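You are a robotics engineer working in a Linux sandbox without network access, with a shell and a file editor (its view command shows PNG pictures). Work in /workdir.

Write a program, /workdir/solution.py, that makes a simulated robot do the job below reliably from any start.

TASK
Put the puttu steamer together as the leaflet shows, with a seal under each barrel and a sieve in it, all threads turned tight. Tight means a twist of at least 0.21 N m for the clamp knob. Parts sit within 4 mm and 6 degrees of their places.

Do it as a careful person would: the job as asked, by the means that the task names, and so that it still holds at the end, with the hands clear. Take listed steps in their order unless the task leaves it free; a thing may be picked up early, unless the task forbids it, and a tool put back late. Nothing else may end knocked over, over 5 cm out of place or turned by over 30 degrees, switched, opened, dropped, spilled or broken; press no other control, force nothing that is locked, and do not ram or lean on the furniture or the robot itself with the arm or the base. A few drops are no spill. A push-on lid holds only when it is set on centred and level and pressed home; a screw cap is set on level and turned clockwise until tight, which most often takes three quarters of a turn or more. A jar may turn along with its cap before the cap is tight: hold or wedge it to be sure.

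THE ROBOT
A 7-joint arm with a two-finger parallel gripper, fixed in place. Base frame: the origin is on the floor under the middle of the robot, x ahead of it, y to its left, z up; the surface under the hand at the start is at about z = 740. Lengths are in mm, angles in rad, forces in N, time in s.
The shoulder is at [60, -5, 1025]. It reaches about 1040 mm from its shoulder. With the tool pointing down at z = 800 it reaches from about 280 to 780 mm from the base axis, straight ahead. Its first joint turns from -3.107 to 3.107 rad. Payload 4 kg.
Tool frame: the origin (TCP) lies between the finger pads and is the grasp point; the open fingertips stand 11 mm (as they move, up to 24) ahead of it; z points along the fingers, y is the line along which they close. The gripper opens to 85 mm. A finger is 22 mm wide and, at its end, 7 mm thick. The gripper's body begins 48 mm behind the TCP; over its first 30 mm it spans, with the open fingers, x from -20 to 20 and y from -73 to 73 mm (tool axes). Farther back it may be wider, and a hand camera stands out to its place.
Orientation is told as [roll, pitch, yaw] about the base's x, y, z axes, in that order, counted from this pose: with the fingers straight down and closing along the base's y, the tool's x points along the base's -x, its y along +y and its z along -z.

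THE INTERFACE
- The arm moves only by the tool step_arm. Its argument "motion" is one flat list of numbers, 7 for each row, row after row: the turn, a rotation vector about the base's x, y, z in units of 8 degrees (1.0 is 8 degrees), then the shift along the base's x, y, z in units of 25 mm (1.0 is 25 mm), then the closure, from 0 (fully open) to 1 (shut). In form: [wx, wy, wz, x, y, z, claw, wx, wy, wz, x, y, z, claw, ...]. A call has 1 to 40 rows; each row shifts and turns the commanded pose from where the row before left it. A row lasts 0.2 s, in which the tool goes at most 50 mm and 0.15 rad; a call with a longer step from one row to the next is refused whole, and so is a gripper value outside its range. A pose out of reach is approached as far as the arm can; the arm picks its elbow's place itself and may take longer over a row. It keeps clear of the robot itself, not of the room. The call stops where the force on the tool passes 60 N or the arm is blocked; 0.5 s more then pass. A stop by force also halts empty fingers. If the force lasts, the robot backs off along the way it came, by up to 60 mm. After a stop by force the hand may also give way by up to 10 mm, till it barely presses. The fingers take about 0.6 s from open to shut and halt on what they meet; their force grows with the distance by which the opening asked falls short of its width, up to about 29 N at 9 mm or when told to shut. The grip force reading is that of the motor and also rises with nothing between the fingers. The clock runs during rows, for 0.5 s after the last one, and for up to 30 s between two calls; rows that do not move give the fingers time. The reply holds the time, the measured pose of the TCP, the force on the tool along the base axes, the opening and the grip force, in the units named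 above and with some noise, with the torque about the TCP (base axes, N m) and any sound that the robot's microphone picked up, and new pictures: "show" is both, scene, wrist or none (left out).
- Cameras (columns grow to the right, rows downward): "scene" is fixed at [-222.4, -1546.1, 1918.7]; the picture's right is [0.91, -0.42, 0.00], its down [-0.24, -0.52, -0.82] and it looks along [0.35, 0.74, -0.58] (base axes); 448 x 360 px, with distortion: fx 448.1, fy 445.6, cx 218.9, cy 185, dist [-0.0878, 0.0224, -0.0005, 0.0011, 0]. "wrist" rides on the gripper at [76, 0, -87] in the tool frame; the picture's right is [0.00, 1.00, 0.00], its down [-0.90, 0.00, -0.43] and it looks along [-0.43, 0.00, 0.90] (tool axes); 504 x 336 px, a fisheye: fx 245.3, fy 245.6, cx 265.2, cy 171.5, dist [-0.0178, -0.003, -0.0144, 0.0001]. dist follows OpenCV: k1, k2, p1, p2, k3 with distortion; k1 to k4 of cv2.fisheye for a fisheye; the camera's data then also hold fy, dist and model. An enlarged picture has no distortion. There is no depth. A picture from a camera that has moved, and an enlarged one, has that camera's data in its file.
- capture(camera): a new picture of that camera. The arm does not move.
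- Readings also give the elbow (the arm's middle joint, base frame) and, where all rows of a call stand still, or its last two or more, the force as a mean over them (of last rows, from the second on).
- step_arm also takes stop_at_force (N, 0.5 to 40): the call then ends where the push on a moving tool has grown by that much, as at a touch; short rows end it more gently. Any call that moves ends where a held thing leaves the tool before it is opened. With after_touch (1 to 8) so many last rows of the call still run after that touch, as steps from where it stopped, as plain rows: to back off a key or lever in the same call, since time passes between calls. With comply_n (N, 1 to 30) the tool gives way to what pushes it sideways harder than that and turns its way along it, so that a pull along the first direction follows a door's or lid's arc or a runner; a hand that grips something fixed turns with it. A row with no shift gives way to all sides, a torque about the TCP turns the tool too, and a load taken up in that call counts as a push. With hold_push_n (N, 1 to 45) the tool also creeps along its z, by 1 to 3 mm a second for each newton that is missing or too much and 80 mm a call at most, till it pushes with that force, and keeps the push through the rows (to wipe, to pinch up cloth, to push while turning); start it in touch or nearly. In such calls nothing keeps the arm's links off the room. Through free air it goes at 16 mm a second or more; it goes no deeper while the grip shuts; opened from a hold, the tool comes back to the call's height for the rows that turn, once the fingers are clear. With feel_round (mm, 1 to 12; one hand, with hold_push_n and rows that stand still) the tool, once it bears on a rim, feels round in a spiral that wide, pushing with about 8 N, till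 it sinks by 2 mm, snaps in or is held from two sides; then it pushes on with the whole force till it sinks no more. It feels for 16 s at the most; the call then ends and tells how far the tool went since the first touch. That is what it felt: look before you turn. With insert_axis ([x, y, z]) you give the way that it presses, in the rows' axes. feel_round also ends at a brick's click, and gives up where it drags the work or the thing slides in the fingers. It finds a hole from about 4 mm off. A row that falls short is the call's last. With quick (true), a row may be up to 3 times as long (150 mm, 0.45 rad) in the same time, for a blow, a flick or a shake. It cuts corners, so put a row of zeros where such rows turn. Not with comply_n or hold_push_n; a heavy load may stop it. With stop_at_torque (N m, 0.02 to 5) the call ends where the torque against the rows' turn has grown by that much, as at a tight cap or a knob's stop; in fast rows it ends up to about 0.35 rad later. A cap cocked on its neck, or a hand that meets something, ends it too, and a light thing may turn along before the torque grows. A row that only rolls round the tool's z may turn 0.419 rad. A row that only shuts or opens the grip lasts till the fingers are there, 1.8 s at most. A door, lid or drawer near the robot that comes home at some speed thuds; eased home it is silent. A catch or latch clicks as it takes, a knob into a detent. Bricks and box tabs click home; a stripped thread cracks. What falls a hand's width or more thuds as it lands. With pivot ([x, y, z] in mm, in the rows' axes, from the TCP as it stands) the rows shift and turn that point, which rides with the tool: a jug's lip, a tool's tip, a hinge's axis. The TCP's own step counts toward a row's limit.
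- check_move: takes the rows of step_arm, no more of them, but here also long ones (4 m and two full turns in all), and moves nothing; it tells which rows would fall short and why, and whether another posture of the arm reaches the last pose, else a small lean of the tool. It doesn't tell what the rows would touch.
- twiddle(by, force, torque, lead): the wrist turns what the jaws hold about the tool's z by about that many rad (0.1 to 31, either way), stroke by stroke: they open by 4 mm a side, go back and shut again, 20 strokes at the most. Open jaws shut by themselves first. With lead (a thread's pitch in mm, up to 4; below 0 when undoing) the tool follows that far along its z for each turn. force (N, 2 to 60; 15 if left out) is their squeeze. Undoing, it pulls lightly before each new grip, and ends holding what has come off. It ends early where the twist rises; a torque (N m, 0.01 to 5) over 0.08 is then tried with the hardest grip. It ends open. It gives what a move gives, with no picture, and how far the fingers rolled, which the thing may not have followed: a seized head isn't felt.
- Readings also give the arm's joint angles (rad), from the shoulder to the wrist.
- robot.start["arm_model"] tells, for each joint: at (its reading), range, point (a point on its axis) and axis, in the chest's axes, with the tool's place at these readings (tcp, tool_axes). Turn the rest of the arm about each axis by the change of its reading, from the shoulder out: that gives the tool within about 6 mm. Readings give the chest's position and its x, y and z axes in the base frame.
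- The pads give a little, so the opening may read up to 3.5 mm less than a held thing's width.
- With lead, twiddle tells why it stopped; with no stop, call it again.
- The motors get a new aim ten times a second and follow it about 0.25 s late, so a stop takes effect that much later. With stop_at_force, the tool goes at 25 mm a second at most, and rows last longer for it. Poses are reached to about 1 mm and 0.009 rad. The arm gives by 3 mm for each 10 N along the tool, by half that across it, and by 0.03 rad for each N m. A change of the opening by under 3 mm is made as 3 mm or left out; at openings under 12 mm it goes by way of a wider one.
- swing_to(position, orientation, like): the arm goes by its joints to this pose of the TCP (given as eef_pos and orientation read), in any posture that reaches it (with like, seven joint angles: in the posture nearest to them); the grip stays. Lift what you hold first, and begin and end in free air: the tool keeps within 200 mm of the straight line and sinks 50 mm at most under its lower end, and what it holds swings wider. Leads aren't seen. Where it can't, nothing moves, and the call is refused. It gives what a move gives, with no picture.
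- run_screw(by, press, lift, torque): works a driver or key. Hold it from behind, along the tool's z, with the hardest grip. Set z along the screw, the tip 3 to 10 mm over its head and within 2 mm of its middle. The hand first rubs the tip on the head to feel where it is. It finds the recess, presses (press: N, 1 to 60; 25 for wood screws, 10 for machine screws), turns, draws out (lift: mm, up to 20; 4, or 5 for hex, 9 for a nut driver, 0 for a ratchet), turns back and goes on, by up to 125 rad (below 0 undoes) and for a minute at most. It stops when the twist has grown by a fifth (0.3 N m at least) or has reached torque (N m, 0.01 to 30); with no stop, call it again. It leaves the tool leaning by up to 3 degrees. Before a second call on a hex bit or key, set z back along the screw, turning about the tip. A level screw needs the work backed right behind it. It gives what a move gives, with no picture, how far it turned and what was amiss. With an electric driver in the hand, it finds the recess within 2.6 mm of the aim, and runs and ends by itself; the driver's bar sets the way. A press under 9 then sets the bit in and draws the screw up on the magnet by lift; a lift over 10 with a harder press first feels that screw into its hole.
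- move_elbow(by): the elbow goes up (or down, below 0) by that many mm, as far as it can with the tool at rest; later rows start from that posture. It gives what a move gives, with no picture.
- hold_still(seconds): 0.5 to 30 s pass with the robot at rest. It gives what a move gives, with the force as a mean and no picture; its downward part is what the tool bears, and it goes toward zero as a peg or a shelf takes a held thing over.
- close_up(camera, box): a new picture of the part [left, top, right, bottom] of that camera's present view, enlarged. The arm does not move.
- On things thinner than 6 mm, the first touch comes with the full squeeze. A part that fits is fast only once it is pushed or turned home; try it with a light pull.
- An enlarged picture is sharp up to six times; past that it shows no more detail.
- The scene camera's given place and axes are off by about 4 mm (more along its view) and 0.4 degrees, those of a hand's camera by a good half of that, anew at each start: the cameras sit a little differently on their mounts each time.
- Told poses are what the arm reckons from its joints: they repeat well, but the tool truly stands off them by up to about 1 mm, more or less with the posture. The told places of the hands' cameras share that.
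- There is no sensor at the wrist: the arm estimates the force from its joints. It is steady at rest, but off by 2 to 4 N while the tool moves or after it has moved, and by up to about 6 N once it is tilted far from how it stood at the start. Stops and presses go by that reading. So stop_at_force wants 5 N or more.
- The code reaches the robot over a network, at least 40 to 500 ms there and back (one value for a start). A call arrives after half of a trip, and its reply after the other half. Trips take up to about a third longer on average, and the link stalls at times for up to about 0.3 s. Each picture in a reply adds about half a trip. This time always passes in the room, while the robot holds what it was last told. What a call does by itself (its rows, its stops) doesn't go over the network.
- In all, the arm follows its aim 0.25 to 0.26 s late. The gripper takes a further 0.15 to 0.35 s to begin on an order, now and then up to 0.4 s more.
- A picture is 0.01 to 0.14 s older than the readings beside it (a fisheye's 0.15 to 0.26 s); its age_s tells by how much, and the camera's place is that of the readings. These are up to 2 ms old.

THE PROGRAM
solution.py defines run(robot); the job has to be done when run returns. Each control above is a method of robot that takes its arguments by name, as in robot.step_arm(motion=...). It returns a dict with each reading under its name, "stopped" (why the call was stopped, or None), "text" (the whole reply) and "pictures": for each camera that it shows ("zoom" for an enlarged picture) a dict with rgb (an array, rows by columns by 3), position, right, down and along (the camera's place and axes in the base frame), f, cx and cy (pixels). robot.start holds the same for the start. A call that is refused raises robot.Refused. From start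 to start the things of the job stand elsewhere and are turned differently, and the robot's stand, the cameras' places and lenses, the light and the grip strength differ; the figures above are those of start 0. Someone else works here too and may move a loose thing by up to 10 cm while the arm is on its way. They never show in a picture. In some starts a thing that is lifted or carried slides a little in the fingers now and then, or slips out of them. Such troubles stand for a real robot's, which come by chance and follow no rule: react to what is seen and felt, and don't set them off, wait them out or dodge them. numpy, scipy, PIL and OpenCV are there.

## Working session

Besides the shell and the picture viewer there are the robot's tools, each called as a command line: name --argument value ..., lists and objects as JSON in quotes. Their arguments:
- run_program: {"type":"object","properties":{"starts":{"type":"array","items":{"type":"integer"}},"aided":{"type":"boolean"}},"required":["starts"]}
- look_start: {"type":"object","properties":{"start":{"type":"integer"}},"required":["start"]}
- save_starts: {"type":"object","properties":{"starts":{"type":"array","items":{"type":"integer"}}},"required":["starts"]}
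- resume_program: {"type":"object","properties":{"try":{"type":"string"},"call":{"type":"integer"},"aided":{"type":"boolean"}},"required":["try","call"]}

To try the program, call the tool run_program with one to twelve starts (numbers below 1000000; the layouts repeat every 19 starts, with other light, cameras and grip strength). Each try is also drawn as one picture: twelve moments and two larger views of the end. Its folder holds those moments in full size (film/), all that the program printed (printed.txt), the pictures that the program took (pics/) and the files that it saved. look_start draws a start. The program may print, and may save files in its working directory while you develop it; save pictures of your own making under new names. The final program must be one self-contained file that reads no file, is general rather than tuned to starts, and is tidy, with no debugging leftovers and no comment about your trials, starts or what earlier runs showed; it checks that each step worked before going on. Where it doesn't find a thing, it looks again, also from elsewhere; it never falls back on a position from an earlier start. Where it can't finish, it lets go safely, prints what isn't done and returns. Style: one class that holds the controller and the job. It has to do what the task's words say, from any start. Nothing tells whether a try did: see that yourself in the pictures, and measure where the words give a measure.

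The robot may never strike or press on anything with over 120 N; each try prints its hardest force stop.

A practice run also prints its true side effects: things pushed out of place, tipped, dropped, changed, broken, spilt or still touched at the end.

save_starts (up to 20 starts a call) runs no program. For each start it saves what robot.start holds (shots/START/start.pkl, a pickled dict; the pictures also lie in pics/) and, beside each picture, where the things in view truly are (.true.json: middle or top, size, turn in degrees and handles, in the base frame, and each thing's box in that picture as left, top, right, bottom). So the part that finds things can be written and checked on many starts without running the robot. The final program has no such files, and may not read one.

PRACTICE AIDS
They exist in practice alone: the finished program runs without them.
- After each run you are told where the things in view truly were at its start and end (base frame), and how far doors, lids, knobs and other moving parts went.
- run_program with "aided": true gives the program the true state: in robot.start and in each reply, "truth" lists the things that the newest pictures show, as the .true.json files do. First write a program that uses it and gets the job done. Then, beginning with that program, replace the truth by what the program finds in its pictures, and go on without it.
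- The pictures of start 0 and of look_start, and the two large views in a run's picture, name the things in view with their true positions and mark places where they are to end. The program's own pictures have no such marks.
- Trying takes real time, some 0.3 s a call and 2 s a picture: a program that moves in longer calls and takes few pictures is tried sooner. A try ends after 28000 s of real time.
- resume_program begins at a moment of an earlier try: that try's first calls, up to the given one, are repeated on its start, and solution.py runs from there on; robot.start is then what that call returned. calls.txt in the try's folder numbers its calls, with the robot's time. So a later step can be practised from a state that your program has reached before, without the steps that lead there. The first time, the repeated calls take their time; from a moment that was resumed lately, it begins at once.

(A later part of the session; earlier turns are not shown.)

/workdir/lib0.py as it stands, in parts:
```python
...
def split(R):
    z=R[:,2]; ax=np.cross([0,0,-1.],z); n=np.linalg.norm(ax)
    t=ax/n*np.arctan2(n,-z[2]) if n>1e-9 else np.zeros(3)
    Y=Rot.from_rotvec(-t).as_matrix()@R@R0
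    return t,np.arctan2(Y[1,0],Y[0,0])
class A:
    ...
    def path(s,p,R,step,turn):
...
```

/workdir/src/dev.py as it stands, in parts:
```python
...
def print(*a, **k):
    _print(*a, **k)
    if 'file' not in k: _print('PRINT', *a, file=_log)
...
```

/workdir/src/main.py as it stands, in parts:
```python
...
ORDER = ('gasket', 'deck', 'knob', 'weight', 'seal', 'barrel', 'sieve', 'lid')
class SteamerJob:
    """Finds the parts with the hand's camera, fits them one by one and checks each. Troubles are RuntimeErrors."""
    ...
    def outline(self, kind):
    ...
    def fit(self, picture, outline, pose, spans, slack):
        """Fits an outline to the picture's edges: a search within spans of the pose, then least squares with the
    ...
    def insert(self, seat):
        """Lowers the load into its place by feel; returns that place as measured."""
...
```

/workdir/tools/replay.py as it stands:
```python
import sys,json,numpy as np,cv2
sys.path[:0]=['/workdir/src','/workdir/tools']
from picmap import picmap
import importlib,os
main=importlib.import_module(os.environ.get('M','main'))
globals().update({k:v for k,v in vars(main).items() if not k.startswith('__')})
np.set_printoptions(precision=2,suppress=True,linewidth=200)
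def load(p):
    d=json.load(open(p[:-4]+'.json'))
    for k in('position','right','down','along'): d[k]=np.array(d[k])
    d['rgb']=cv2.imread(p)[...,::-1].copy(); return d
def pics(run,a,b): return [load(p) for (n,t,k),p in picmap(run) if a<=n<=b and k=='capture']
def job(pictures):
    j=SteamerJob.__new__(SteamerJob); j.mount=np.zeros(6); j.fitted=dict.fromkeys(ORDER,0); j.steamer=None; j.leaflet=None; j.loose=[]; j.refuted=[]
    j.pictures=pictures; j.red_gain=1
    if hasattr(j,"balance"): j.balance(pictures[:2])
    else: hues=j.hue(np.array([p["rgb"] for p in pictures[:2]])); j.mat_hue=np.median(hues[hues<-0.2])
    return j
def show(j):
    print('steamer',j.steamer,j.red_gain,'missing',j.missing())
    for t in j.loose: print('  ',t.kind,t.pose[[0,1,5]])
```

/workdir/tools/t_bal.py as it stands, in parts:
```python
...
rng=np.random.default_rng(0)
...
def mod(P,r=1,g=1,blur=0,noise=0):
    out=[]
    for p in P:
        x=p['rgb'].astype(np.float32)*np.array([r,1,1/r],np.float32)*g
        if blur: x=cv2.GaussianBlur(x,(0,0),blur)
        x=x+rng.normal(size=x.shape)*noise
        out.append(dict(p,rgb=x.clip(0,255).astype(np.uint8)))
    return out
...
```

```bash
cd /workdir; cat > tools/t_fitx.py <<'E'
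import sys; sys.path.insert(0,'/workdir/tools'); part=int(sys.argv[1])
from t_bal import *
import pickle,collections
G=collections.defaultdict(list)
for f in sorted(glob.glob('runs/046_*/fits/*.pkl')+glob.glob('runs/039_*/fits/*.pkl')): G[os.path.basename(f)[4:-4].lstrip('_')].append(f)
for key in sorted(G)[part::2]:
    fs=[f for f in G[key]]; rng.shuffle(fs); res=collections.defaultdict(list)
    n=0
    for f in fs:
        try: d=pickle.load(open(f,'rb'))
        except Exception: continue
        j=SteamerJob.__new__(SteamerJob); j.mount=d['mount']; j.fitted=dict.fromkeys(ORDER,0); o=j.outline(d['kind'])
        p0,s0=j.fit(d['pic'],o,d['pose'],d['spans'],d['slack'])
        if abs(s0-d['share'])>0.05 or s0<0.3: continue
        res['base'].append((s0,0))
        for name,kw in dict(warm=dict(r=1.25),dim=dict(g=.6,noise=2),bright=dict(g=1.55),blur=dict(blur=1.2,noise=3)).items():
            p,s=j.fit(mod([d['pic']],**kw)[0],o,d['pose'],d['spans'],d['slack']); res[name].append((s,np.linalg.norm(p[:2]-p0[:2])))
        n+=1
        if n>=(6 if 'calibrate' in key else 14): break
    print(f'{key:24s} n{n}',' | '.join(f'{k} {min(s for s,_ in v):.2f} {max(e for _,e in v):.1f}' for k,v in res.items()),flush=True)
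E
(timeout 560 python3 tools/t_fitx.py 0 > /tmp/b0.txt 2>&1 &) ; timeout 560 python3 tools/t_fitx.py 1 > /tmp/b1.txt 2>&1; sleep 15; cat /tmp/b0.txt /tmp/b1.txt | sort
```

```text
calibrate_deck           n6 base 0.77 0.0 | warm 0.77 0.0 | dim 0.79 0.0 | bright 0.65 0.3 | blur 0.77 0.1
locate_deck_deck         n14 base 0.67 0.0 | warm 0.66 0.0 | dim 0.67 0.0 | bright 0.65 0.1 | blur 0.67 0.1
measure_boiler_boiler    n14 base 0.36 0.0 | warm 0.38 0.0 | dim 0.37 0.0 | bright 0.34 0.4 | blur 0.34 1.7
measure_load_barrel      n14 base 0.62 0.0 | warm 0.63 0.0 | dim 0.62 0.0 | bright 0.64 0.0 | blur 0.63 0.0
measure_load_deck        n14 base 0.60 0.0 | warm 0.62 0.1 | dim 0.59 0.0 | bright 0.58 0.1 | blur 0.61 0.1
measure_load_gasket      n14 base 0.58 0.0 | warm 0.59 0.1 | dim 0.59 0.1 | bright 0.55 0.1 | blur 0.51 0.4
measure_load_knob        n14 base 0.73 0.0 | warm 0.74 0.1 | dim 0.71 0.0 | bright 0.74 0.0 | blur 0.73 0.0
measure_load_lid         n14 base 0.62 0.0 | warm 0.62 0.0 | dim 0.60 0.0 | bright 0.62 0.1 | blur 0.58 0.0
measure_load_seal        n14 base 0.72 0.0 | warm 0.71 0.0 | dim 0.71 0.0 | bright 0.72 0.1 | blur 0.71 0.0
measure_load_sieve       n14 base 0.35 0.0 | warm 0.35 0.0 | dim 0.35 0.0 | bright 0.35 0.1 | blur 0.34 0.2
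measure_load_weight      n14 base 0.76 0.0 | warm 0.76 0.1 | dim 0.76 0.0 | bright 0.78 0.0 | blur 0.77 0.0
pick_barrel              n14 base 0.77 0.0 | warm 0.77 0.0 | dim 0.77 0.0 | bright 0.77 0.0 | blur 0.77 0.0
pick_deck                n14 base 0.54 0.0 | warm 0.52 0.0 | dim 0.53 0.0 | bright 0.54 0.1 | blur 0.57 0.1
pick_gasket              n14 base 0.39 0.0 | warm 0.39 0.1 | dim 0.40 0.1 | bright 0.41 0.1 | blur 0.32 0.3
pick_knob                n14 base 0.74 0.0 | warm 0.75 0.0 | dim 0.73 0.0 | bright 0.74 0.0 | blur 0.72 0.0
pick_lid                 n14 base 0.65 0.0 | warm 0.67 0.0 | dim 0.64 0.0 | bright 0.66 0.0 | blur 0.62 0.0
pick_seal                n14 base 0.79 0.0 | warm 0.79 0.0 | dim 0.79 0.0 | bright 0.79 0.0 | blur 0.78 0.0
pick_sieve               n14 base 0.80 0.0 | warm 0.80 0.0 | dim 0.81 0.0 | bright 0.80 0.0 | blur 0.77 0.0
pick_weight              n14 base 0.88 0.0 | warm 0.85 0.1 | dim 0.85 0.0 | bright 0.85 0.0 | blur 0.84 0.0
sight_seat_barrel        n14 base 0.64 0.0 | warm 0.61 0.2 | dim 0.61 0.1 | bright 0.61 0.1 | blur 0.60 0.2
sight_seat_boiler        n14 base 0.30 0.0 | warm 0.32 0.4 | dim 0.29 0.9 | bright 0.31 0.5 | blur 0.29 1.6
sight_seat_deck          n14 base 0.42 0.0 | warm 0.41 0.1 | dim 0.40 0.1 | bright 0.44 0.2 | blur 0.45 0.1
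sight_seat_nozzle        n14 base 0.67 0.0 | warm 0.67 0.0 | dim 0.67 0.0 | bright 0.67 0.0 | blur 0.67 0.0
sight_seat_stud          n14 base 0.46 0.0 | warm 0.46 1.2 | dim 0.50 0.4 | bright 0.50 0.3 | blur 0.46 0.4
sits_barrel              n14 base 0.56 0.0 | warm 0.57 0.0 | dim 0.56 0.0 | bright 0.56 0.1 | blur 0.56 0.0
sits_gasket              n14 base 0.37 0.0 | warm 0.35 1.0 | dim 0.37 0.6 | bright 0.36 0.1 | blur 0.33 1.1
sits_knob                n14 base 0.73 0.0 | warm 0.73 0.0 | dim 0.73 0.0 | bright 0.75 0.0 | blur 0.73 0.0
sits_lid                 n14 base 0.69 0.0 | warm 0.69 0.0 | dim 0.68 0.0 | bright 0.63 0.0 | blur 0.67 0.0
sits_sieve               n14 base 0.32 0.0 | warm 0.31 0.0 | dim 0.32 0.1 | bright 0.32 0.0 | blur 0.31 0.0
sits_stem                n14 base 0.96 0.0 | warm 0.88 0.0 | dim 0.92 0.0 | bright 0.96 0.0 | blur 0.92 0.0
sits_weight              n14 base 0.92 0.0 | warm 0.85 0.0 | dim 0.89 0.0 | bright 0.86 0.0 | blur 0.89 0.0
turn_tight_knob          n14 base 0.67 0.0 | warm 0.67 0.0 | dim 0.65 0.0 | bright 0.69 0.0 | blur 0.64 0.0
work_in_knob             n2 base 0.74 0.0 | warm 0.73 0.0 | dim 0.73 0.0 | bright 0.73 0.0 | blur 0.73 0.0
```

run_program --starts '[111,114]'

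```text
start 111: the program ran to its end; ended at 1366 s after 772 calls; force stops 0; side effects: none; picture: runs/055_start111/film.png
truly, at the start (base frame, mm): boiler gasket middle [509.0, -375.0, 744.0], turned -84.0 degrees; nozzle deck middle [528.0, 146.0, 755.0], turned -86.0 degrees; vent weight middle [263.0, 104.0, 756.0], turned 123.0 degrees; nozzle seal middle [260.0, -111.0, 744.0], turned 17.0 degrees; puttu barrel middle [378.0, 432.0, 808.0], turned -56.0 degrees; barrel sieve middle [357.0, -323.0, 792.0], turned 8.0 degrees; barrel lid middle [306.0, -703.0, 756.0], turned -96.0 degrees; nozzle seal middle [486.0, 360.0, 744.0], turned 95.0 degrees; puttu barrel middle [349.0, 238.0, 808.0], turned 121.0 degrees; barrel sieve middle [433.0, -532.0, 792.0], turned 151.0 degrees; barrel lid middle [350.0, -606.0, 756.0], turned -167.0 degrees; nozzle seal middle [258.0, 317.0, 744.0], turned -163.0 degrees; puttu barrel middle [397.0, 329.0, 808.0], turned 17.0 degrees; barrel sieve middle [288.0, -485.0, 792.0], turned -90.0 degrees; barrel lid middle [612.0, -599.0, 756.0], turned 120.0 degrees; clamp knob middle [315.0, -384.0, 751.0], turned 7.0 degrees
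truly, at the end (base frame, mm): boiler gasket middle [450.0, -119.0, 819.0], turned -105.0 degrees; nozzle deck middle [458.0, -107.0, 839.0], turned 149.0 degrees; vent weight middle [452.0, -119.0, 852.0], turned 66.0 degrees; nozzle seal middle [424.0, -165.0, 832.0], turned -159.0 degrees; puttu barrel middle [424.0, -73.0, 904.0], turned -121.0 degrees; barrel lid middle [504.0, -120.0, 975.0], turned -41.0 degrees; nozzle seal middle [425.0, -73.0, 832.0], turned 29.0 degrees; puttu barrel middle [423.0, -165.0, 904.0], turned 57.0 degrees; barrel lid middle [422.0, -165.0, 975.0], turned -127.0 degrees; nozzle seal middle [505.0, -120.0, 832.0], turned 124.0 degrees; puttu barrel middle [505.0, -121.0, 904.0], turned -43.0 degrees; barrel lid middle [425.0, -72.0, 975.0], turned 156.0 degrees; clamp knob middle [507.0, -219.0, 840.0], turned 114.0 degrees; clamp knob middle [337.0, -118.0, 840.0], turned 78.0 degrees; clamp knob middle [510.0, -21.0, 840.0], turned -139.0 degrees; puttu boiler middle [439.0, -119.0, 792.0], turned -91.0 degrees
the steamer is put together

start 114: the program ran to its end; ended at 1567 s after 848 calls; force stops 0; side effects: none; picture: runs/055_start114/film.png
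truly, at the start (base frame, mm): boiler gasket middle [477.0, -374.0, 744.0], turned -85.0 degrees; nozzle deck middle [493.0, 147.0, 755.0], turned -92.0 degrees; vent weight middle [398.0, 292.0, 756.0], turned 91.0 degrees; nozzle seal middle [254.0, 10.0, 744.0], turned 114.0 degrees; puttu barrel middle [646.0, 410.0, 808.0], turned -137.0 degrees; barrel sieve middle [276.0, -597.0, 792.0], turned -146.0 degrees; barrel lid middle [406.0, -570.0, 756.0], turned 168.0 degrees; nozzle seal middle [503.0, 334.0, 744.0], turned 52.0 degrees; puttu barrel middle [354.0, 355.0, 808.0], turned 47.0 degrees; barrel sieve middle [664.0, -484.0, 792.0], turned -1.0 degrees; barrel lid middle [251.0, -240.0, 756.0], turned 65.0 degrees; nozzle seal middle [288.0, 151.0, 744.0], turned 31.0 degrees; puttu barrel middle [614.0, 314.0, 808.0], turned -88.0 degrees; barrel sieve middle [350.0, -718.0, 792.0], turned -7.0 degrees; barrel lid middle [578.0, -632.0, 756.0], turned -31.0 degrees; clamp knob middle [614.0, -100.0, 751.0], turned 140.0 degrees
truly, at the end (base frame, mm): boiler gasket middle [450.0, -119.0, 819.0], turned -105.0 degrees; nozzle deck middle [457.0, -107.0, 839.0], turned 149.0 degrees; vent weight middle [451.0, -119.0, 852.0], turned 92.0 degrees; nozzle seal middle [422.0, -166.0, 832.0], turned 38.0 degrees; puttu barrel middle [423.0, -72.0, 904.0], turned 176.0 degrees; barrel lid middle [504.0, -121.0, 975.0], turned -138.0 degrees; nozzle seal middle [424.0, -71.0, 832.0], turned 7.0 degrees; puttu barrel middle [422.0, -166.0, 904.0], turned -28.0 degrees; barrel lid middle [422.0, -166.0, 975.0], turned 93.0 degrees; nozzle seal middle [504.0, -119.0, 832.0], turned -14.0 degrees; puttu barrel middle [504.0, -121.0, 904.0], turned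 -132.0 degrees; barrel lid middle [423.0, -73.0, 975.0], turned 8.0 degrees; clamp knob middle [510.0, -22.0, 840.0], turned 128.0 degrees; clamp knob middle [505.0, -219.0, 840.0], turned 0.0 degrees; clamp knob middle [336.0, -117.0, 840.0], turned -36.0 degrees; puttu boiler middle [438.0, -119.0, 792.0], turned -91.0 degrees
the barrel left the fingers
the lid left the fingers
the steamer is put together
```

```bash
cd /workdir; cmp src/main.py solution.py && echo same; cp src/main.py src/main_v12.py
```

```text
same
```

run_program --starts '[120,121,122,123,124,125,126,127,128,129]'

```text
start 120: the program ran to its end; ended at 1294 s after 764 calls; force stops 0; side effects: none; picture: runs/056_start120/film.png
truly, at the start (base frame, mm): boiler gasket middle [75.0, -812.0, 744.0], turned -150.0 degrees; nozzle deck middle [514.0, -226.0, 755.0], turned -135.0 degrees; vent weight middle [385.0, -5.0, 756.0], turned -88.0 degrees; nozzle seal middle [593.0, -9.0, 744.0], turned 130.0 degrees; puttu barrel middle [691.0, 50.0, 808.0], turned 152.0 degrees; barrel sieve middle [-129.0, -622.0, 792.0], turned 166.0 degrees; barrel lid middle [73.0, -461.0, 756.0], turned 175.0 degrees; nozzle seal middle [388.0, -115.0, 744.0], turned -156.0 degrees; puttu barrel middle [634.0, -115.0, 808.0], turned -8.0 degrees; barrel sieve middle [-43.0, -479.0, 792.0], turned 111.0 degrees; barrel lid middle [-206.0, -693.0, 756.0], turned 22.0 degrees; nozzle seal middle [452.0, -31.0, 744.0], turned -121.0 degrees; puttu barrel middle [755.0, -62.0, 808.0], turned 82.0 degrees; barrel sieve middle [283.0, -667.0, 792.0], turned -6.0 degrees; barrel lid middle [-85.0, -710.0, 756.0], turned -77.0 degrees; clamp knob middle [135.0, -520.0, 751.0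], turned 110.0 degrees
truly, at the end (base frame, mm): boiler gasket middle [305.0, -414.0, 819.0], turned 168.0 degrees; nozzle deck middle [318.0, -414.0, 839.0], turned 94.0 degrees; vent weight middle [304.0, -416.0, 852.0], turned -168.0 degrees; nozzle seal middle [327.0, -366.0, 832.0], turned 60.0 degrees; puttu barrel middle [334.0, -459.0, 904.0], turned 89.0 degrees; barrel lid middle [250.0, -419.0, 975.0], turned -163.0 degrees; nozzle seal middle [250.0, -420.0, 832.0], turned -164.0 degrees; puttu barrel middle [250.0, -419.0, 904.0], turned -62.0 degrees; barrel lid middle [327.0, -365.0, 975.0], turned 78.0 degrees; nozzle seal middle [335.0, -459.0, 832.0], turned -177.0 degrees; puttu barrel middle [327.0, -366.0, 904.0], turned 34.0 degrees; barrel lid middle [334.0, -459.0, 975.0], turned -34.0 degrees; clamp knob middle [255.0, -517.0, 840.0], turned 133.0 degrees; clamp knob middle [418.0, -406.0, 840.0], turned -35.0 degrees; clamp knob middle [240.0, -320.0, 840.0], turned -9.0 degrees; puttu boiler middle [298.0, -405.0, 792.0], turned -146.0 degrees
the steamer is put together

start 121: the program ran to its end; ended at 1292 s after 775 calls; force stops 0; side effects: none; picture: runs/056_start121/film.png
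truly, at the start (base frame, mm): boiler gasket middle [457.0, -452.0, 744.0], turned 1.0 degrees; nozzle deck middle [461.0, 130.0, 755.0], turned -82.0 degrees; vent weight middle [272.0, -102.0, 756.0], turned 147.0 degrees; nozzle seal middle [263.0, 286.0, 744.0], turned -155.0 degrees; puttu barrel middle [273.0, 201.0, 808.0], turned -131.0 degrees; barrel sieve middle [483.0, -761.0, 792.0], turned 140.0 degrees; barrel lid middle [489.0, -613.0, 756.0], turned 44.0 degrees; nozzle seal middle [274.0, 44.0, 744.0], turned -105.0 degrees; puttu barrel middle [727.0, 159.0, 808.0], turned 115.0 degrees; barrel sieve middle [310.0, -638.0, 792.0], turned -172.0 degrees; barrel lid middle [343.0, -759.0, 756.0], turned -154.0 degrees; nozzle seal middle [437.0, 403.0, 744.0], turned -41.0 degrees; puttu barrel middle [588.0, 336.0, 808.0], turned -24.0 degrees; barrel sieve middle [739.0, -431.0, 792.0], turned 103.0 degrees; barrel lid middle [269.0, -488.0, 756.0], turned -61.0 degrees; clamp knob middle [253.0, -305.0, 751.0], turned 69.0 degrees
truly, at the end (base frame, mm): boiler gasket middle [452.0, -168.0, 819.0], turned -3.0 degrees; nozzle deck middle [459.0, -156.0, 839.0], turned 149.0 degrees; vent weight middle [453.0, -168.0, 852.0], turned 119.0 degrees; nozzle seal middle [507.0, -168.0, 832.0], turned 132.0 degrees; puttu barrel middle [423.0, -214.0, 904.0], turned 155.0 degrees; barrel lid middle [506.0, -168.0, 975.0], turned 79.0 degrees; nozzle seal middle [425.0, -215.0, 832.0], turned 160.0 degrees; puttu barrel middle [426.0, -121.0, 904.0], turned 84.0 degrees; barrel lid middle [426.0, -121.0, 975.0], turned -103.0 degrees; nozzle seal middle [426.0, -120.0, 832.0], turned -103.0 degrees; puttu barrel middle [506.0, -169.0, 904.0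], turned -81.0 degrees; barrel lid middle [424.0, -214.0, 975.0], turned -21.0 degrees; clamp knob middle [506.0, -268.0, 840.0], turned 85.0 degrees; clamp knob middle [337.0, -166.0, 840.0], turned -145.0 degrees; clamp knob middle [510.0, -70.0, 840.0], turned 26.0 degrees; puttu boiler middle [439.0, -168.0, 792.0], turned -91.0 degrees
the steamer is put together

start 122: the program ran to its end; ended at 2088 s after 1046 calls; force stops 0; side effects: none; picture: runs/056_start122/film.png
truly, at the start (base frame, mm): boiler gasket middle [508.0, -284.0, 744.0], turned -86.0 degrees; nozzle deck middle [493.0, 245.0, 755.0], turned -90.0 degrees; vent weight middle [241.0, 186.0, 756.0], turned -46.0 degrees; nozzle seal middle [268.0, 112.0, 744.0], turned 106.0 degrees; puttu barrel middle [331.0, 383.0, 808.0], turned -85.0 degrees; barrel sieve middle [602.0, -524.0, 792.0], turned -108.0 degrees; barrel lid middle [380.0, -463.0, 756.0], turned 41.0 degrees; nozzle seal middle [306.0, 204.0, 744.0], turned -79.0 degrees; puttu barrel middle [519.0, 540.0, 808.0], turned -133.0 degrees; barrel sieve middle [525.0, -442.0, 792.0], turned 37.0 degrees; barrel lid middle [279.0, -544.0, 756.0], turned -173.0 degrees; nozzle seal middle [336.0, 520.0, 744.0], turned -166.0 degrees; puttu barrel middle [524.0, 423.0, 808.0], turned 9.0 degrees; barrel sieve middle [762.0, -405.0, 792.0], turned 45.0 degrees; barrel lid middle [488.0, -571.0, 756.0], turned 6.0 degrees; clamp knob middle [265.0, -154.0, 751.0], turned -78.0 degrees
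truly, at the end (base frame, mm): boiler gasket middle [458.0, -21.0, 819.0], turned -17.0 degrees; nozzle deck middle [444.0, -20.0, 839.0], turned -96.0 degrees; vent weight middle [458.0, -21.0, 852.0], turned -64.0 degrees; nozzle seal middle [427.0, -65.0, 832.0], turned 97.0 degrees; puttu barrel middle [425.0, -65.0, 904.0], turned -156.0 degrees; barrel lid middle [425.0, -65.0, 975.0], turned 89.0 degrees; nozzle seal middle [512.0, -26.0, 832.0], turned -121.0 degrees; puttu barrel middle [435.0, 28.0, 904.0], turned 179.0 degrees; barrel lid middle [511.0, -28.0, 975.0], turned -108.0 degrees; nozzle seal middle [436.0, 29.0, 832.0], turned 138.0 degrees; puttu barrel middle [511.0, -28.0, 904.0], turned -37.0 degrees; barrel lid middle [435.0, 27.0, 975.0], turned 63.0 degrees; clamp knob middle [503.0, -126.0, 840.0], turned -76.0 degrees; clamp knob middle [525.0, 70.0, 840.0], turned 173.0 degrees; clamp knob middle [344.0, -9.0, 840.0], turned -13.0 degrees; puttu boiler middle [446.0, -20.0, 792.0], turned -96.0 degrees
the sieve left the fingers
the sieve left the fingers
the arm fell short
the arm fell short
the arm fell short
the sieve had to be set upright
the sieve had to be set upright
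the steamer is put together

start 123: the program ran to its end; ended at 1451 s after 796 calls; force stops 0; side effects: none; picture: runs/056_start123/film.png
truly, at the start (base frame, mm): boiler gasket middle [456.0, -381.0, 744.0], turned 5.0 degrees; nozzle deck middle [476.0, 155.0, 755.0], turned -90.0 degrees; vent weight middle [267.0, -236.0, 756.0], turned -1.0 degrees; nozzle seal middle [267.0, 79.0, 744.0], turned 177.0 degrees; puttu barrel middle [611.0, 347.0, 808.0], turned 88.0 degrees; barrel sieve middle [497.0, -582.0, 792.0], turned 28.0 degrees; barrel lid middle [241.0, -402.0, 756.0], turned 6.0 degrees; nozzle seal middle [403.0, 448.0, 744.0], turned 94.0 degrees; puttu barrel middle [669.0, 193.0, 808.0], turned -150.0 degrees; barrel sieve middle [582.0, -646.0, 792.0], turned -87.0 degrees; barrel lid middle [283.0, -562.0, 756.0], turned 18.0 degrees; nozzle seal middle [375.0, 348.0, 744.0], turned 108.0 degrees; puttu barrel middle [657.0, 98.0, 808.0], turned 104.0 degrees; barrel sieve middle [378.0, -545.0, 792.0], turned -1.0 degrees; barrel lid middle [266.0, -709.0, 756.0], turned -159.0 degrees; clamp knob middle [284.0, -171.0, 751.0], turned -157.0 degrees
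truly, at the end (base frame, mm): nozzle deck middle [458.0, -111.0, 839.0], turned 149.0 degrees; vent weight middle [451.0, -123.0, 852.0], turned 22.0 degrees; nozzle seal middle [423.0, -168.0, 832.0], turned 95.0 degrees; puttu barrel middle [425.0, -74.0, 904.0], turned 44.0 degrees; barrel lid middle [423.0, -168.0, 975.0], turned 47.0 degrees; nozzle seal middle [425.0, -75.0, 832.0], turned 30.0 degrees; puttu barrel middle [503.0, -124.0, 904.0], turned 176.0 degrees; barrel lid middle [504.0, -124.0, 975.0], turned 70.0 degrees; nozzle seal middle [505.0, -124.0, 832.0], turned 40.0 degrees; puttu barrel middle [423.0, -167.0, 904.0], turned 70.0 degrees; barrel lid middle [424.0, -74.0, 975.0], turned -97.0 degrees; clamp knob middle [506.0, -223.0, 840.0], turned -74.0 degrees; clamp knob middle [337.0, -121.0, 840.0], turned 172.0 degrees; clamp knob middle [510.0, -26.0, 840.0], turned 147.0 degrees; puttu boiler middle [439.0, -123.0, 792.0], turned -91.0 degrees
the steamer is put together

start 124: the program ran to its end; ended at 1319 s after 787 calls; force stops 0; side effects: none; picture: runs/056_start124/film.png
truly, at the start (base frame, mm): boiler gasket middle [490.0, -371.0, 744.0], turned -94.0 degrees; nozzle deck middle [465.0, 158.0, 755.0], turned -89.0 degrees; vent weight middle [222.0, -229.0, 756.0], turned 80.0 degrees; nozzle seal middle [289.0, 67.0, 744.0], turned -17.0 degrees; puttu barrel middle [667.0, 352.0, 808.0], turned -179.0 degrees; barrel sieve middle [741.0, -438.0, 792.0], turned -82.0 degrees; barrel lid middle [334.0, -440.0, 756.0], turned 148.0 degrees; nozzle seal middle [267.0, 191.0, 744.0], turned -14.0 degrees; puttu barrel middle [399.0, 361.0, 808.0], turned 84.0 degrees; barrel sieve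 middle [654.0, -628.0, 792.0], turned 135.0 degrees; barrel lid middle [259.0, -648.0, 756.0], turned -20.0 degrees; nozzle seal middle [273.0, 316.0, 744.0], turned 13.0 degrees; puttu barrel middle [632.0, -20.0, 808.0], turned 122.0 degrees; barrel sieve middle [541.0, -561.0, 792.0], turned 54.0 degrees; barrel lid middle [378.0, -629.0, 756.0], turned -14.0 degrees; clamp knob middle [306.0, -541.0, 751.0], turned -67.0 degrees
truly, at the end (base frame, mm): boiler gasket middle [451.0, -121.0, 819.0], turned -107.0 degrees; nozzle deck middle [457.0, -109.0, 839.0], turned 149.0 degrees; vent weight middle [450.0, -120.0, 852.0], turned 110.0 degrees; nozzle seal middle [422.0, -167.0, 832.0], turned -14.0 degrees; puttu barrel middle [423.0, -72.0, 904.0], turned 139.0 degrees; barrel lid middle [421.0, -166.0, 975.0], turned -179.0 degrees; nozzle seal middle [504.0, -121.0, 832.0], turned -70.0 degrees; puttu barrel middle [422.0, -166.0, 904.0], turned 12.0 degrees; barrel lid middle [503.0, -121.0, 975.0], turned 38.0 degrees; nozzle seal middle [423.0, -73.0, 832.0], turned -55.0 degrees; puttu barrel middle [504.0, -120.0, 904.0], turned 109.0 degrees; barrel lid middle [423.0, -72.0, 975.0], turned 37.0 degrees; clamp knob middle [506.0, -221.0, 840.0], turned -36.0 degrees; clamp knob middle [509.0, -23.0, 840.0], turned -96.0 degrees; clamp knob middle [336.0, -120.0, 840.0], turned -18.0 degrees; puttu boiler middle [438.0, -121.0, 792.0], turned -91.0 degrees
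the steamer is put together

start 125: the program ran to its end; ended at 1570 s after 797 calls; force stops 0; side effects: none; picture: runs/056_start125/film.png
truly, at the start (base frame, mm): boiler gasket middle [683.0, -392.0, 744.0], turned 74.0 degrees; nozzle deck middle [476.0, 205.0, 755.0], turned -90.0 degrees; vent weight middle [325.0, -282.0, 756.0], turned 29.0 degrees; nozzle seal middle [304.0, 146.0, 744.0], turned 148.0 degrees; puttu barrel middle [389.0, 486.0, 808.0], turned -103.0 degrees; barrel sieve middle [294.0, -552.0, 792.0], turned 178.0 degrees; barrel lid middle [245.0, -365.0, 756.0], turned 62.0 degrees; nozzle seal middle [361.0, 386.0, 744.0], turned 34.0 degrees; puttu barrel middle [686.0, 380.0, 808.0], turned 109.0 degrees; barrel sieve middle [409.0, -459.0, 792.0], turned -42.0 degrees; barrel lid middle [475.0, -601.0, 756.0], turned 70.0 degrees; nozzle seal middle [292.0, 267.0, 744.0], turned 149.0 degrees; puttu barrel middle [480.0, 382.0, 808.0], turned 3.0 degrees; barrel sieve middle [486.0, -494.0, 792.0], turned 12.0 degrees; barrel lid middle [412.0, -333.0, 756.0], turned 93.0 degrees; clamp knob middle [325.0, -334.0, 751.0], turned 125.0 degrees
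truly, at the end (base frame, mm): nozzle deck middle [432.0, -75.0, 839.0], turned -93.0 degrees; vent weight middle [447.0, -75.0, 852.0], turned 41.0 degrees; nozzle seal middle [416.0, -120.0, 832.0], turned 143.0 degrees; puttu barrel middle [499.0, -79.0, 904.0], turned -168.0 degrees; barrel lid middle [416.0, -120.0, 975.0], turned 107.0 degrees; nozzle seal middle [422.0, -27.0, 832.0], turned -76.0 degrees; puttu barrel middle [421.0, -27.0, 904.0], turned 73.0 degrees; barrel lid middle [422.0, -28.0, 975.0], turned 120.0 degrees; nozzle seal middle [500.0, -78.0, 832.0], turned 88.0 degrees; puttu barrel middle [416.0, -120.0, 904.0], turned -55.0 degrees; barrel lid middle [499.0, -78.0, 975.0], turned 127.0 degrees; clamp knob middle [498.0, -176.0, 840.0], turned 156.0 degrees; clamp knob middle [333.0, -68.0, 840.0], turned 52.0 degrees; clamp knob middle [509.0, 21.0, 840.0], turned 90.0 degrees; puttu boiler middle [434.0, -74.0, 792.0], turned -93.0 degrees
the knob is not where it was
the steamer is put together

start 126: the program ran to its end; ended at 1402 s after 769 calls; force stops 0; side effects: none; picture: runs/056_start126/film.png
truly, at the start (base frame, mm): boiler gasket middle [181.0, -604.0, 744.0], turned -145.0 degrees; nozzle deck middle [642.0, -230.0, 755.0], turned -135.0 degrees; vent weight middle [453.0, -165.0, 756.0], turned 15.0 degrees; nozzle seal middle [511.0, -123.0, 744.0], turned -65.0 degrees; puttu barrel middle [623.0, 76.0, 808.0], turned -127.0 degrees; barrel sieve middle [75.0, -849.0, 792.0], turned -128.0 degrees; barrel lid middle [53.0, -495.0, 756.0], turned -165.0 degrees; nozzle seal middle [392.0, -101.0, 744.0], turned 47.0 degrees; puttu barrel middle [726.0, 49.0, 808.0], turned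 -155.0 degrees; barrel sieve middle [170.0, -840.0, 792.0], turned 16.0 degrees; barrel lid middle [-62.0, -551.0, 756.0], turned -79.0 degrees; nozzle seal middle [576.0, -37.0, 744.0], turned 96.0 degrees; puttu barrel middle [877.0, -174.0, 808.0], turned -108.0 degrees; barrel sieve middle [-27.0, -631.0, 792.0], turned -36.0 degrees; barrel lid middle [7.0, -726.0, 756.0], turned -67.0 degrees; clamp knob middle [110.0, -382.0, 751.0], turned 111.0 degrees
truly, at the end (base frame, mm): boiler gasket middle [380.0, -406.0, 819.0], turned -78.0 degrees; nozzle deck middle [370.0, -397.0, 839.0], turned -138.0 degrees; vent weight middle [379.0, -408.0, 852.0], turned -60.0 degrees; nozzle seal middle [416.0, -448.0, 832.0], turned -101.0 degrees; puttu barrel middle [326.0, -418.0, 904.0], turned 168.0 degrees; barrel lid middle [326.0, -417.0, 975.0], turned -132.0 degrees; nozzle seal middle [327.0, -418.0, 832.0], turned 37.0 degrees; puttu barrel middle [415.0, -447.0, 904.0], turned 149.0 degrees; barrel lid middle [415.0, -447.0, 975.0], turned -28.0 degrees; nozzle seal middle [395.0, -356.0, 832.0], turned 20.0 degrees; puttu barrel middle [396.0, -357.0, 904.0], turned -143.0 degrees; barrel lid middle [396.0, -356.0, 975.0], turned -19.0 degrees; clamp knob middle [343.0, -514.0, 840.0], turned 104.0 degrees; clamp knob middle [303.0, -321.0, 840.0], turned -54.0 degrees; clamp knob middle [491.0, -383.0, 840.0], turned -105.0 degrees; puttu boiler middle [371.0, -397.0, 792.0], turned -138.0 degrees
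the steamer is put together

start 127: the program ran to its end; ended at 1375 s after 778 calls; force stops 0; side effects: none; picture: runs/056_start127/film.png
truly, at the start (base frame, mm): boiler gasket middle [488.0, -376.0, 744.0], turned -89.0 degrees; nozzle deck middle [423.0, 154.0, 755.0], turned -86.0 degrees; vent weight middle [269.0, -143.0, 756.0], turned -37.0 degrees; nozzle seal middle [244.0, 6.0, 744.0], turned 72.0 degrees; puttu barrel middle [377.0, 325.0, 808.0], turned -91.0 degrees; barrel sieve middle [513.0, -538.0, 792.0], turned 89.0 degrees; barrel lid middle [380.0, -537.0, 756.0], turned 146.0 degrees; nozzle seal middle [249.0, 227.0, 744.0], turned -93.0 degrees; puttu barrel middle [529.0, 408.0, 808.0], turned -23.0 degrees; barrel sieve middle [305.0, -414.0, 792.0], turned 9.0 degrees; barrel lid middle [439.0, -677.0, 756.0], turned 54.0 degrees; nozzle seal middle [289.0, 383.0, 744.0], turned 136.0 degrees; puttu barrel middle [414.0, 404.0, 808.0], turned -13.0 degrees; barrel sieve middle [657.0, -421.0, 792.0], turned 26.0 degrees; barrel lid middle [308.0, -689.0, 756.0], turned -48.0 degrees; clamp knob middle [270.0, -480.0, 751.0], turned 32.0 degrees
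truly, at the end (base frame, mm): boiler gasket middle [448.0, -122.0, 819.0], turned -108.0 degrees; nozzle deck middle [456.0, -109.0, 839.0], turned 148.0 degrees; vent weight middle [449.0, -121.0, 852.0], turned -43.0 degrees; nozzle seal middle [420.0, -166.0, 832.0], turned -22.0 degrees; puttu barrel middle [419.0, -167.0, 904.0], turned -162.0 degrees; barrel lid middle [419.0, -167.0, 975.0], turned -180.0 degrees; nozzle seal middle [503.0, -122.0, 832.0], turned -160.0 degrees; puttu barrel middle [423.0, -73.0, 904.0], turned -75.0 degrees; barrel lid middle [422.0, -73.0, 975.0], turned 103.0 degrees; nozzle seal middle [424.0, -73.0, 832.0], turned 63.0 degrees; puttu barrel middle [502.0, -124.0, 904.0], turned -77.0 degrees; barrel lid middle [502.0, -124.0, 975.0], turned 7.0 degrees; clamp knob middle [509.0, -25.0, 840.0], turned 85.0 degrees; clamp knob middle [334.0, -118.0, 840.0], turned 23.0 degrees; clamp knob middle [502.0, -222.0, 840.0], turned -96.0 degrees; puttu boiler middle [436.0, -121.0, 792.0], turned -92.0 degrees
stopped in row 2: the held thing left the tool; the commanded pose is now the measured one
the steamer is put together

start 128: the program ran to its end; ended at 1329 s after 777 calls; force stops 0; side effects: none; picture: runs/056_start128/film.png
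truly, at the start (base frame, mm): boiler gasket middle [601.0, -406.0, 744.0], turned -95.0 degrees; nozzle deck middle [584.0, 158.0, 755.0], turned -95.0 degrees; vent weight middle [634.0, -62.0, 756.0], turned 136.0 degrees; nozzle seal middle [310.0, -140.0, 744.0], turned -165.0 degrees; puttu barrel middle [632.0, 367.0, 808.0], turned -43.0 degrees; barrel sieve middle [753.0, -522.0, 792.0], turned 82.0 degrees; barrel lid middle [414.0, -488.0, 756.0], turned -137.0 degrees; nozzle seal middle [323.0, 89.0, 744.0], turned 179.0 degrees; puttu barrel middle [325.0, 436.0, 808.0], turned -179.0 degrees; barrel sieve middle [354.0, -314.0, 792.0], turned -172.0 degrees; barrel lid middle [502.0, -641.0, 756.0], turned 13.0 degrees; nozzle seal middle [283.0, 350.0, 744.0], turned -169.0 degrees; puttu barrel middle [373.0, 282.0, 808.0], turned 37.0 degrees; barrel sieve middle [645.0, -560.0, 792.0], turned -154.0 degrees; barrel lid middle [302.0, -610.0, 756.0], turned 151.0 degrees; clamp knob middle [318.0, -252.0, 751.0], turned 56.0 degrees
truly, at the end (base frame, mm): boiler gasket middle [501.0, -124.0, 819.0], turned -105.0 degrees; nozzle deck middle [507.0, -112.0, 839.0], turned 149.0 degrees; vent weight middle [501.0, -124.0, 852.0], turned 96.0 degrees; nozzle seal middle [554.0, -125.0, 832.0], turned -150.0 degrees; puttu barrel middle [474.0, -76.0, 904.0], turned -86.0 degrees; barrel lid middle [472.0, -170.0, 975.0], turned -105.0 degrees; nozzle seal middle [472.0, -170.0, 832.0], turned -176.0 degrees; puttu barrel middle [553.0, -123.0, 904.0], turned 108.0 degrees; barrel lid middle [473.0, -76.0, 975.0], turned 58.0 degrees; nozzle seal middle [474.0, -76.0, 832.0], turned 84.0 degrees; puttu barrel middle [472.0, -170.0, 904.0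], turned -29.0 degrees; barrel lid middle [553.0, -124.0, 975.0], turned -156.0 degrees; clamp knob middle [386.0, -122.0, 840.0], turned 95.0 degrees; clamp knob middle [556.0, -224.0, 840.0], turned -172.0 degrees; clamp knob middle [559.0, -26.0, 840.0], turned -24.0 degrees; puttu boiler middle [488.0, -124.0, 792.0], turned -91.0 degrees
the steamer is put together

start 129: the program ran to its end; ended at 1547 s after 861 calls; force stops 0; side effects: none; picture: runs/056_start129/film.png
truly, at the start (base frame, mm): boiler gasket middle [242.0, -625.0, 744.0], turned -138.0 degrees; nozzle deck middle [623.0, -262.0, 755.0], turned -135.0 degrees; vent weight middle [299.0, -280.0, 756.0], turned -30.0 degrees; nozzle seal middle [468.0, -183.0, 744.0], turned -18.0 degrees; puttu barrel middle [743.0, 17.0, 808.0], turned -65.0 degrees; barrel sieve middle [158.0, -821.0, 792.0], turned -145.0 degrees; barrel lid middle [31.0, -657.0, 756.0], turned -156.0 degrees; nozzle seal middle [526.0, -86.0, 744.0], turned 79.0 degrees; puttu barrel middle [688.0, -93.0, 808.0], turned 160.0 degrees; barrel sieve middle [13.0, -814.0, 792.0], turned -99.0 degrees; barrel lid middle [-27.0, -580.0, 756.0], turned -141.0 degrees; nozzle seal middle [609.0, 29.0, 744.0], turned 29.0 degrees; puttu barrel middle [870.0, -198.0, 808.0], turned 55.0 degrees; barrel sieve middle [331.0, -743.0, 792.0], turned -91.0 degrees; barrel lid middle [-129.0, -652.0, 756.0], turned 102.0 degrees; clamp knob middle [190.0, -368.0, 751.0], turned 127.0 degrees
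truly, at the end (base frame, mm): boiler gasket middle [408.0, -439.0, 819.0], turned -146.0 degrees; nozzle deck middle [400.0, -430.0, 839.0], turned -135.0 degrees; vent weight middle [410.0, -440.0, 852.0], turned -84.0 degrees; nozzle seal middle [357.0, -453.0, 832.0], turned -11.0 degrees; puttu barrel middle [447.0, -478.0, 904.0], turned -112.0 degrees; barrel lid middle [447.0, -478.0, 975.0], turned -114.0 degrees; nozzle seal middle [448.0, -477.0, 832.0], turned 41.0 degrees; puttu barrel middle [357.0, -453.0, 904.0], turned 112.0 degrees; barrel lid middle [356.0, -453.0, 975.0], turned -99.0 degrees; nozzle seal middle [424.0, -387.0, 832.0], turned -29.0 degrees; puttu barrel middle [423.0, -388.0, 904.0], turned 22.0 degrees; barrel lid middle [422.0, -388.0, 975.0], turned 166.0 degrees; clamp knob middle [329.0, -358.0, 840.0], turned 120.0 degrees; clamp knob middle [519.0, -409.0, 840.0], turned 125.0 degrees; clamp knob middle [379.0, -548.0, 840.0], turned 127.0 degrees; puttu boiler middle [401.0, -430.0, 792.0], turned -135.0 degrees
the gasket left the fingers
the barrel left the fingers
the steamer is put together
```

```bash
cd /workdir; cat > tools/verify.py <<'E'
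import sys,glob,os,cv2,numpy as np
rows=[]
for R in sys.argv[1:]:
    ps=sorted(glob.glob(R+'/pics/*_zoom.png'),key=lambda p:int(os.path.basename(p).split('_')[0]))
    ims=[cv2.resize(cv2.imread(ps[i]),(230,230),interpolation=cv2.INTER_AREA) for i in (-12,-8,-4,-1)]
    cv2.putText(ims[0],R[-3:],(4,22),0,.8,(0,255,255),2); rows.append(np.hstack(ims))
cv2.imwrite('/tmp/v.png',np.vstack([np.hstack(rows[i:i+2]) for i in range(0,len(rows),2)]))
E
python3 tools/verify.py runs/056_start12*
```

```text
(no output)
```

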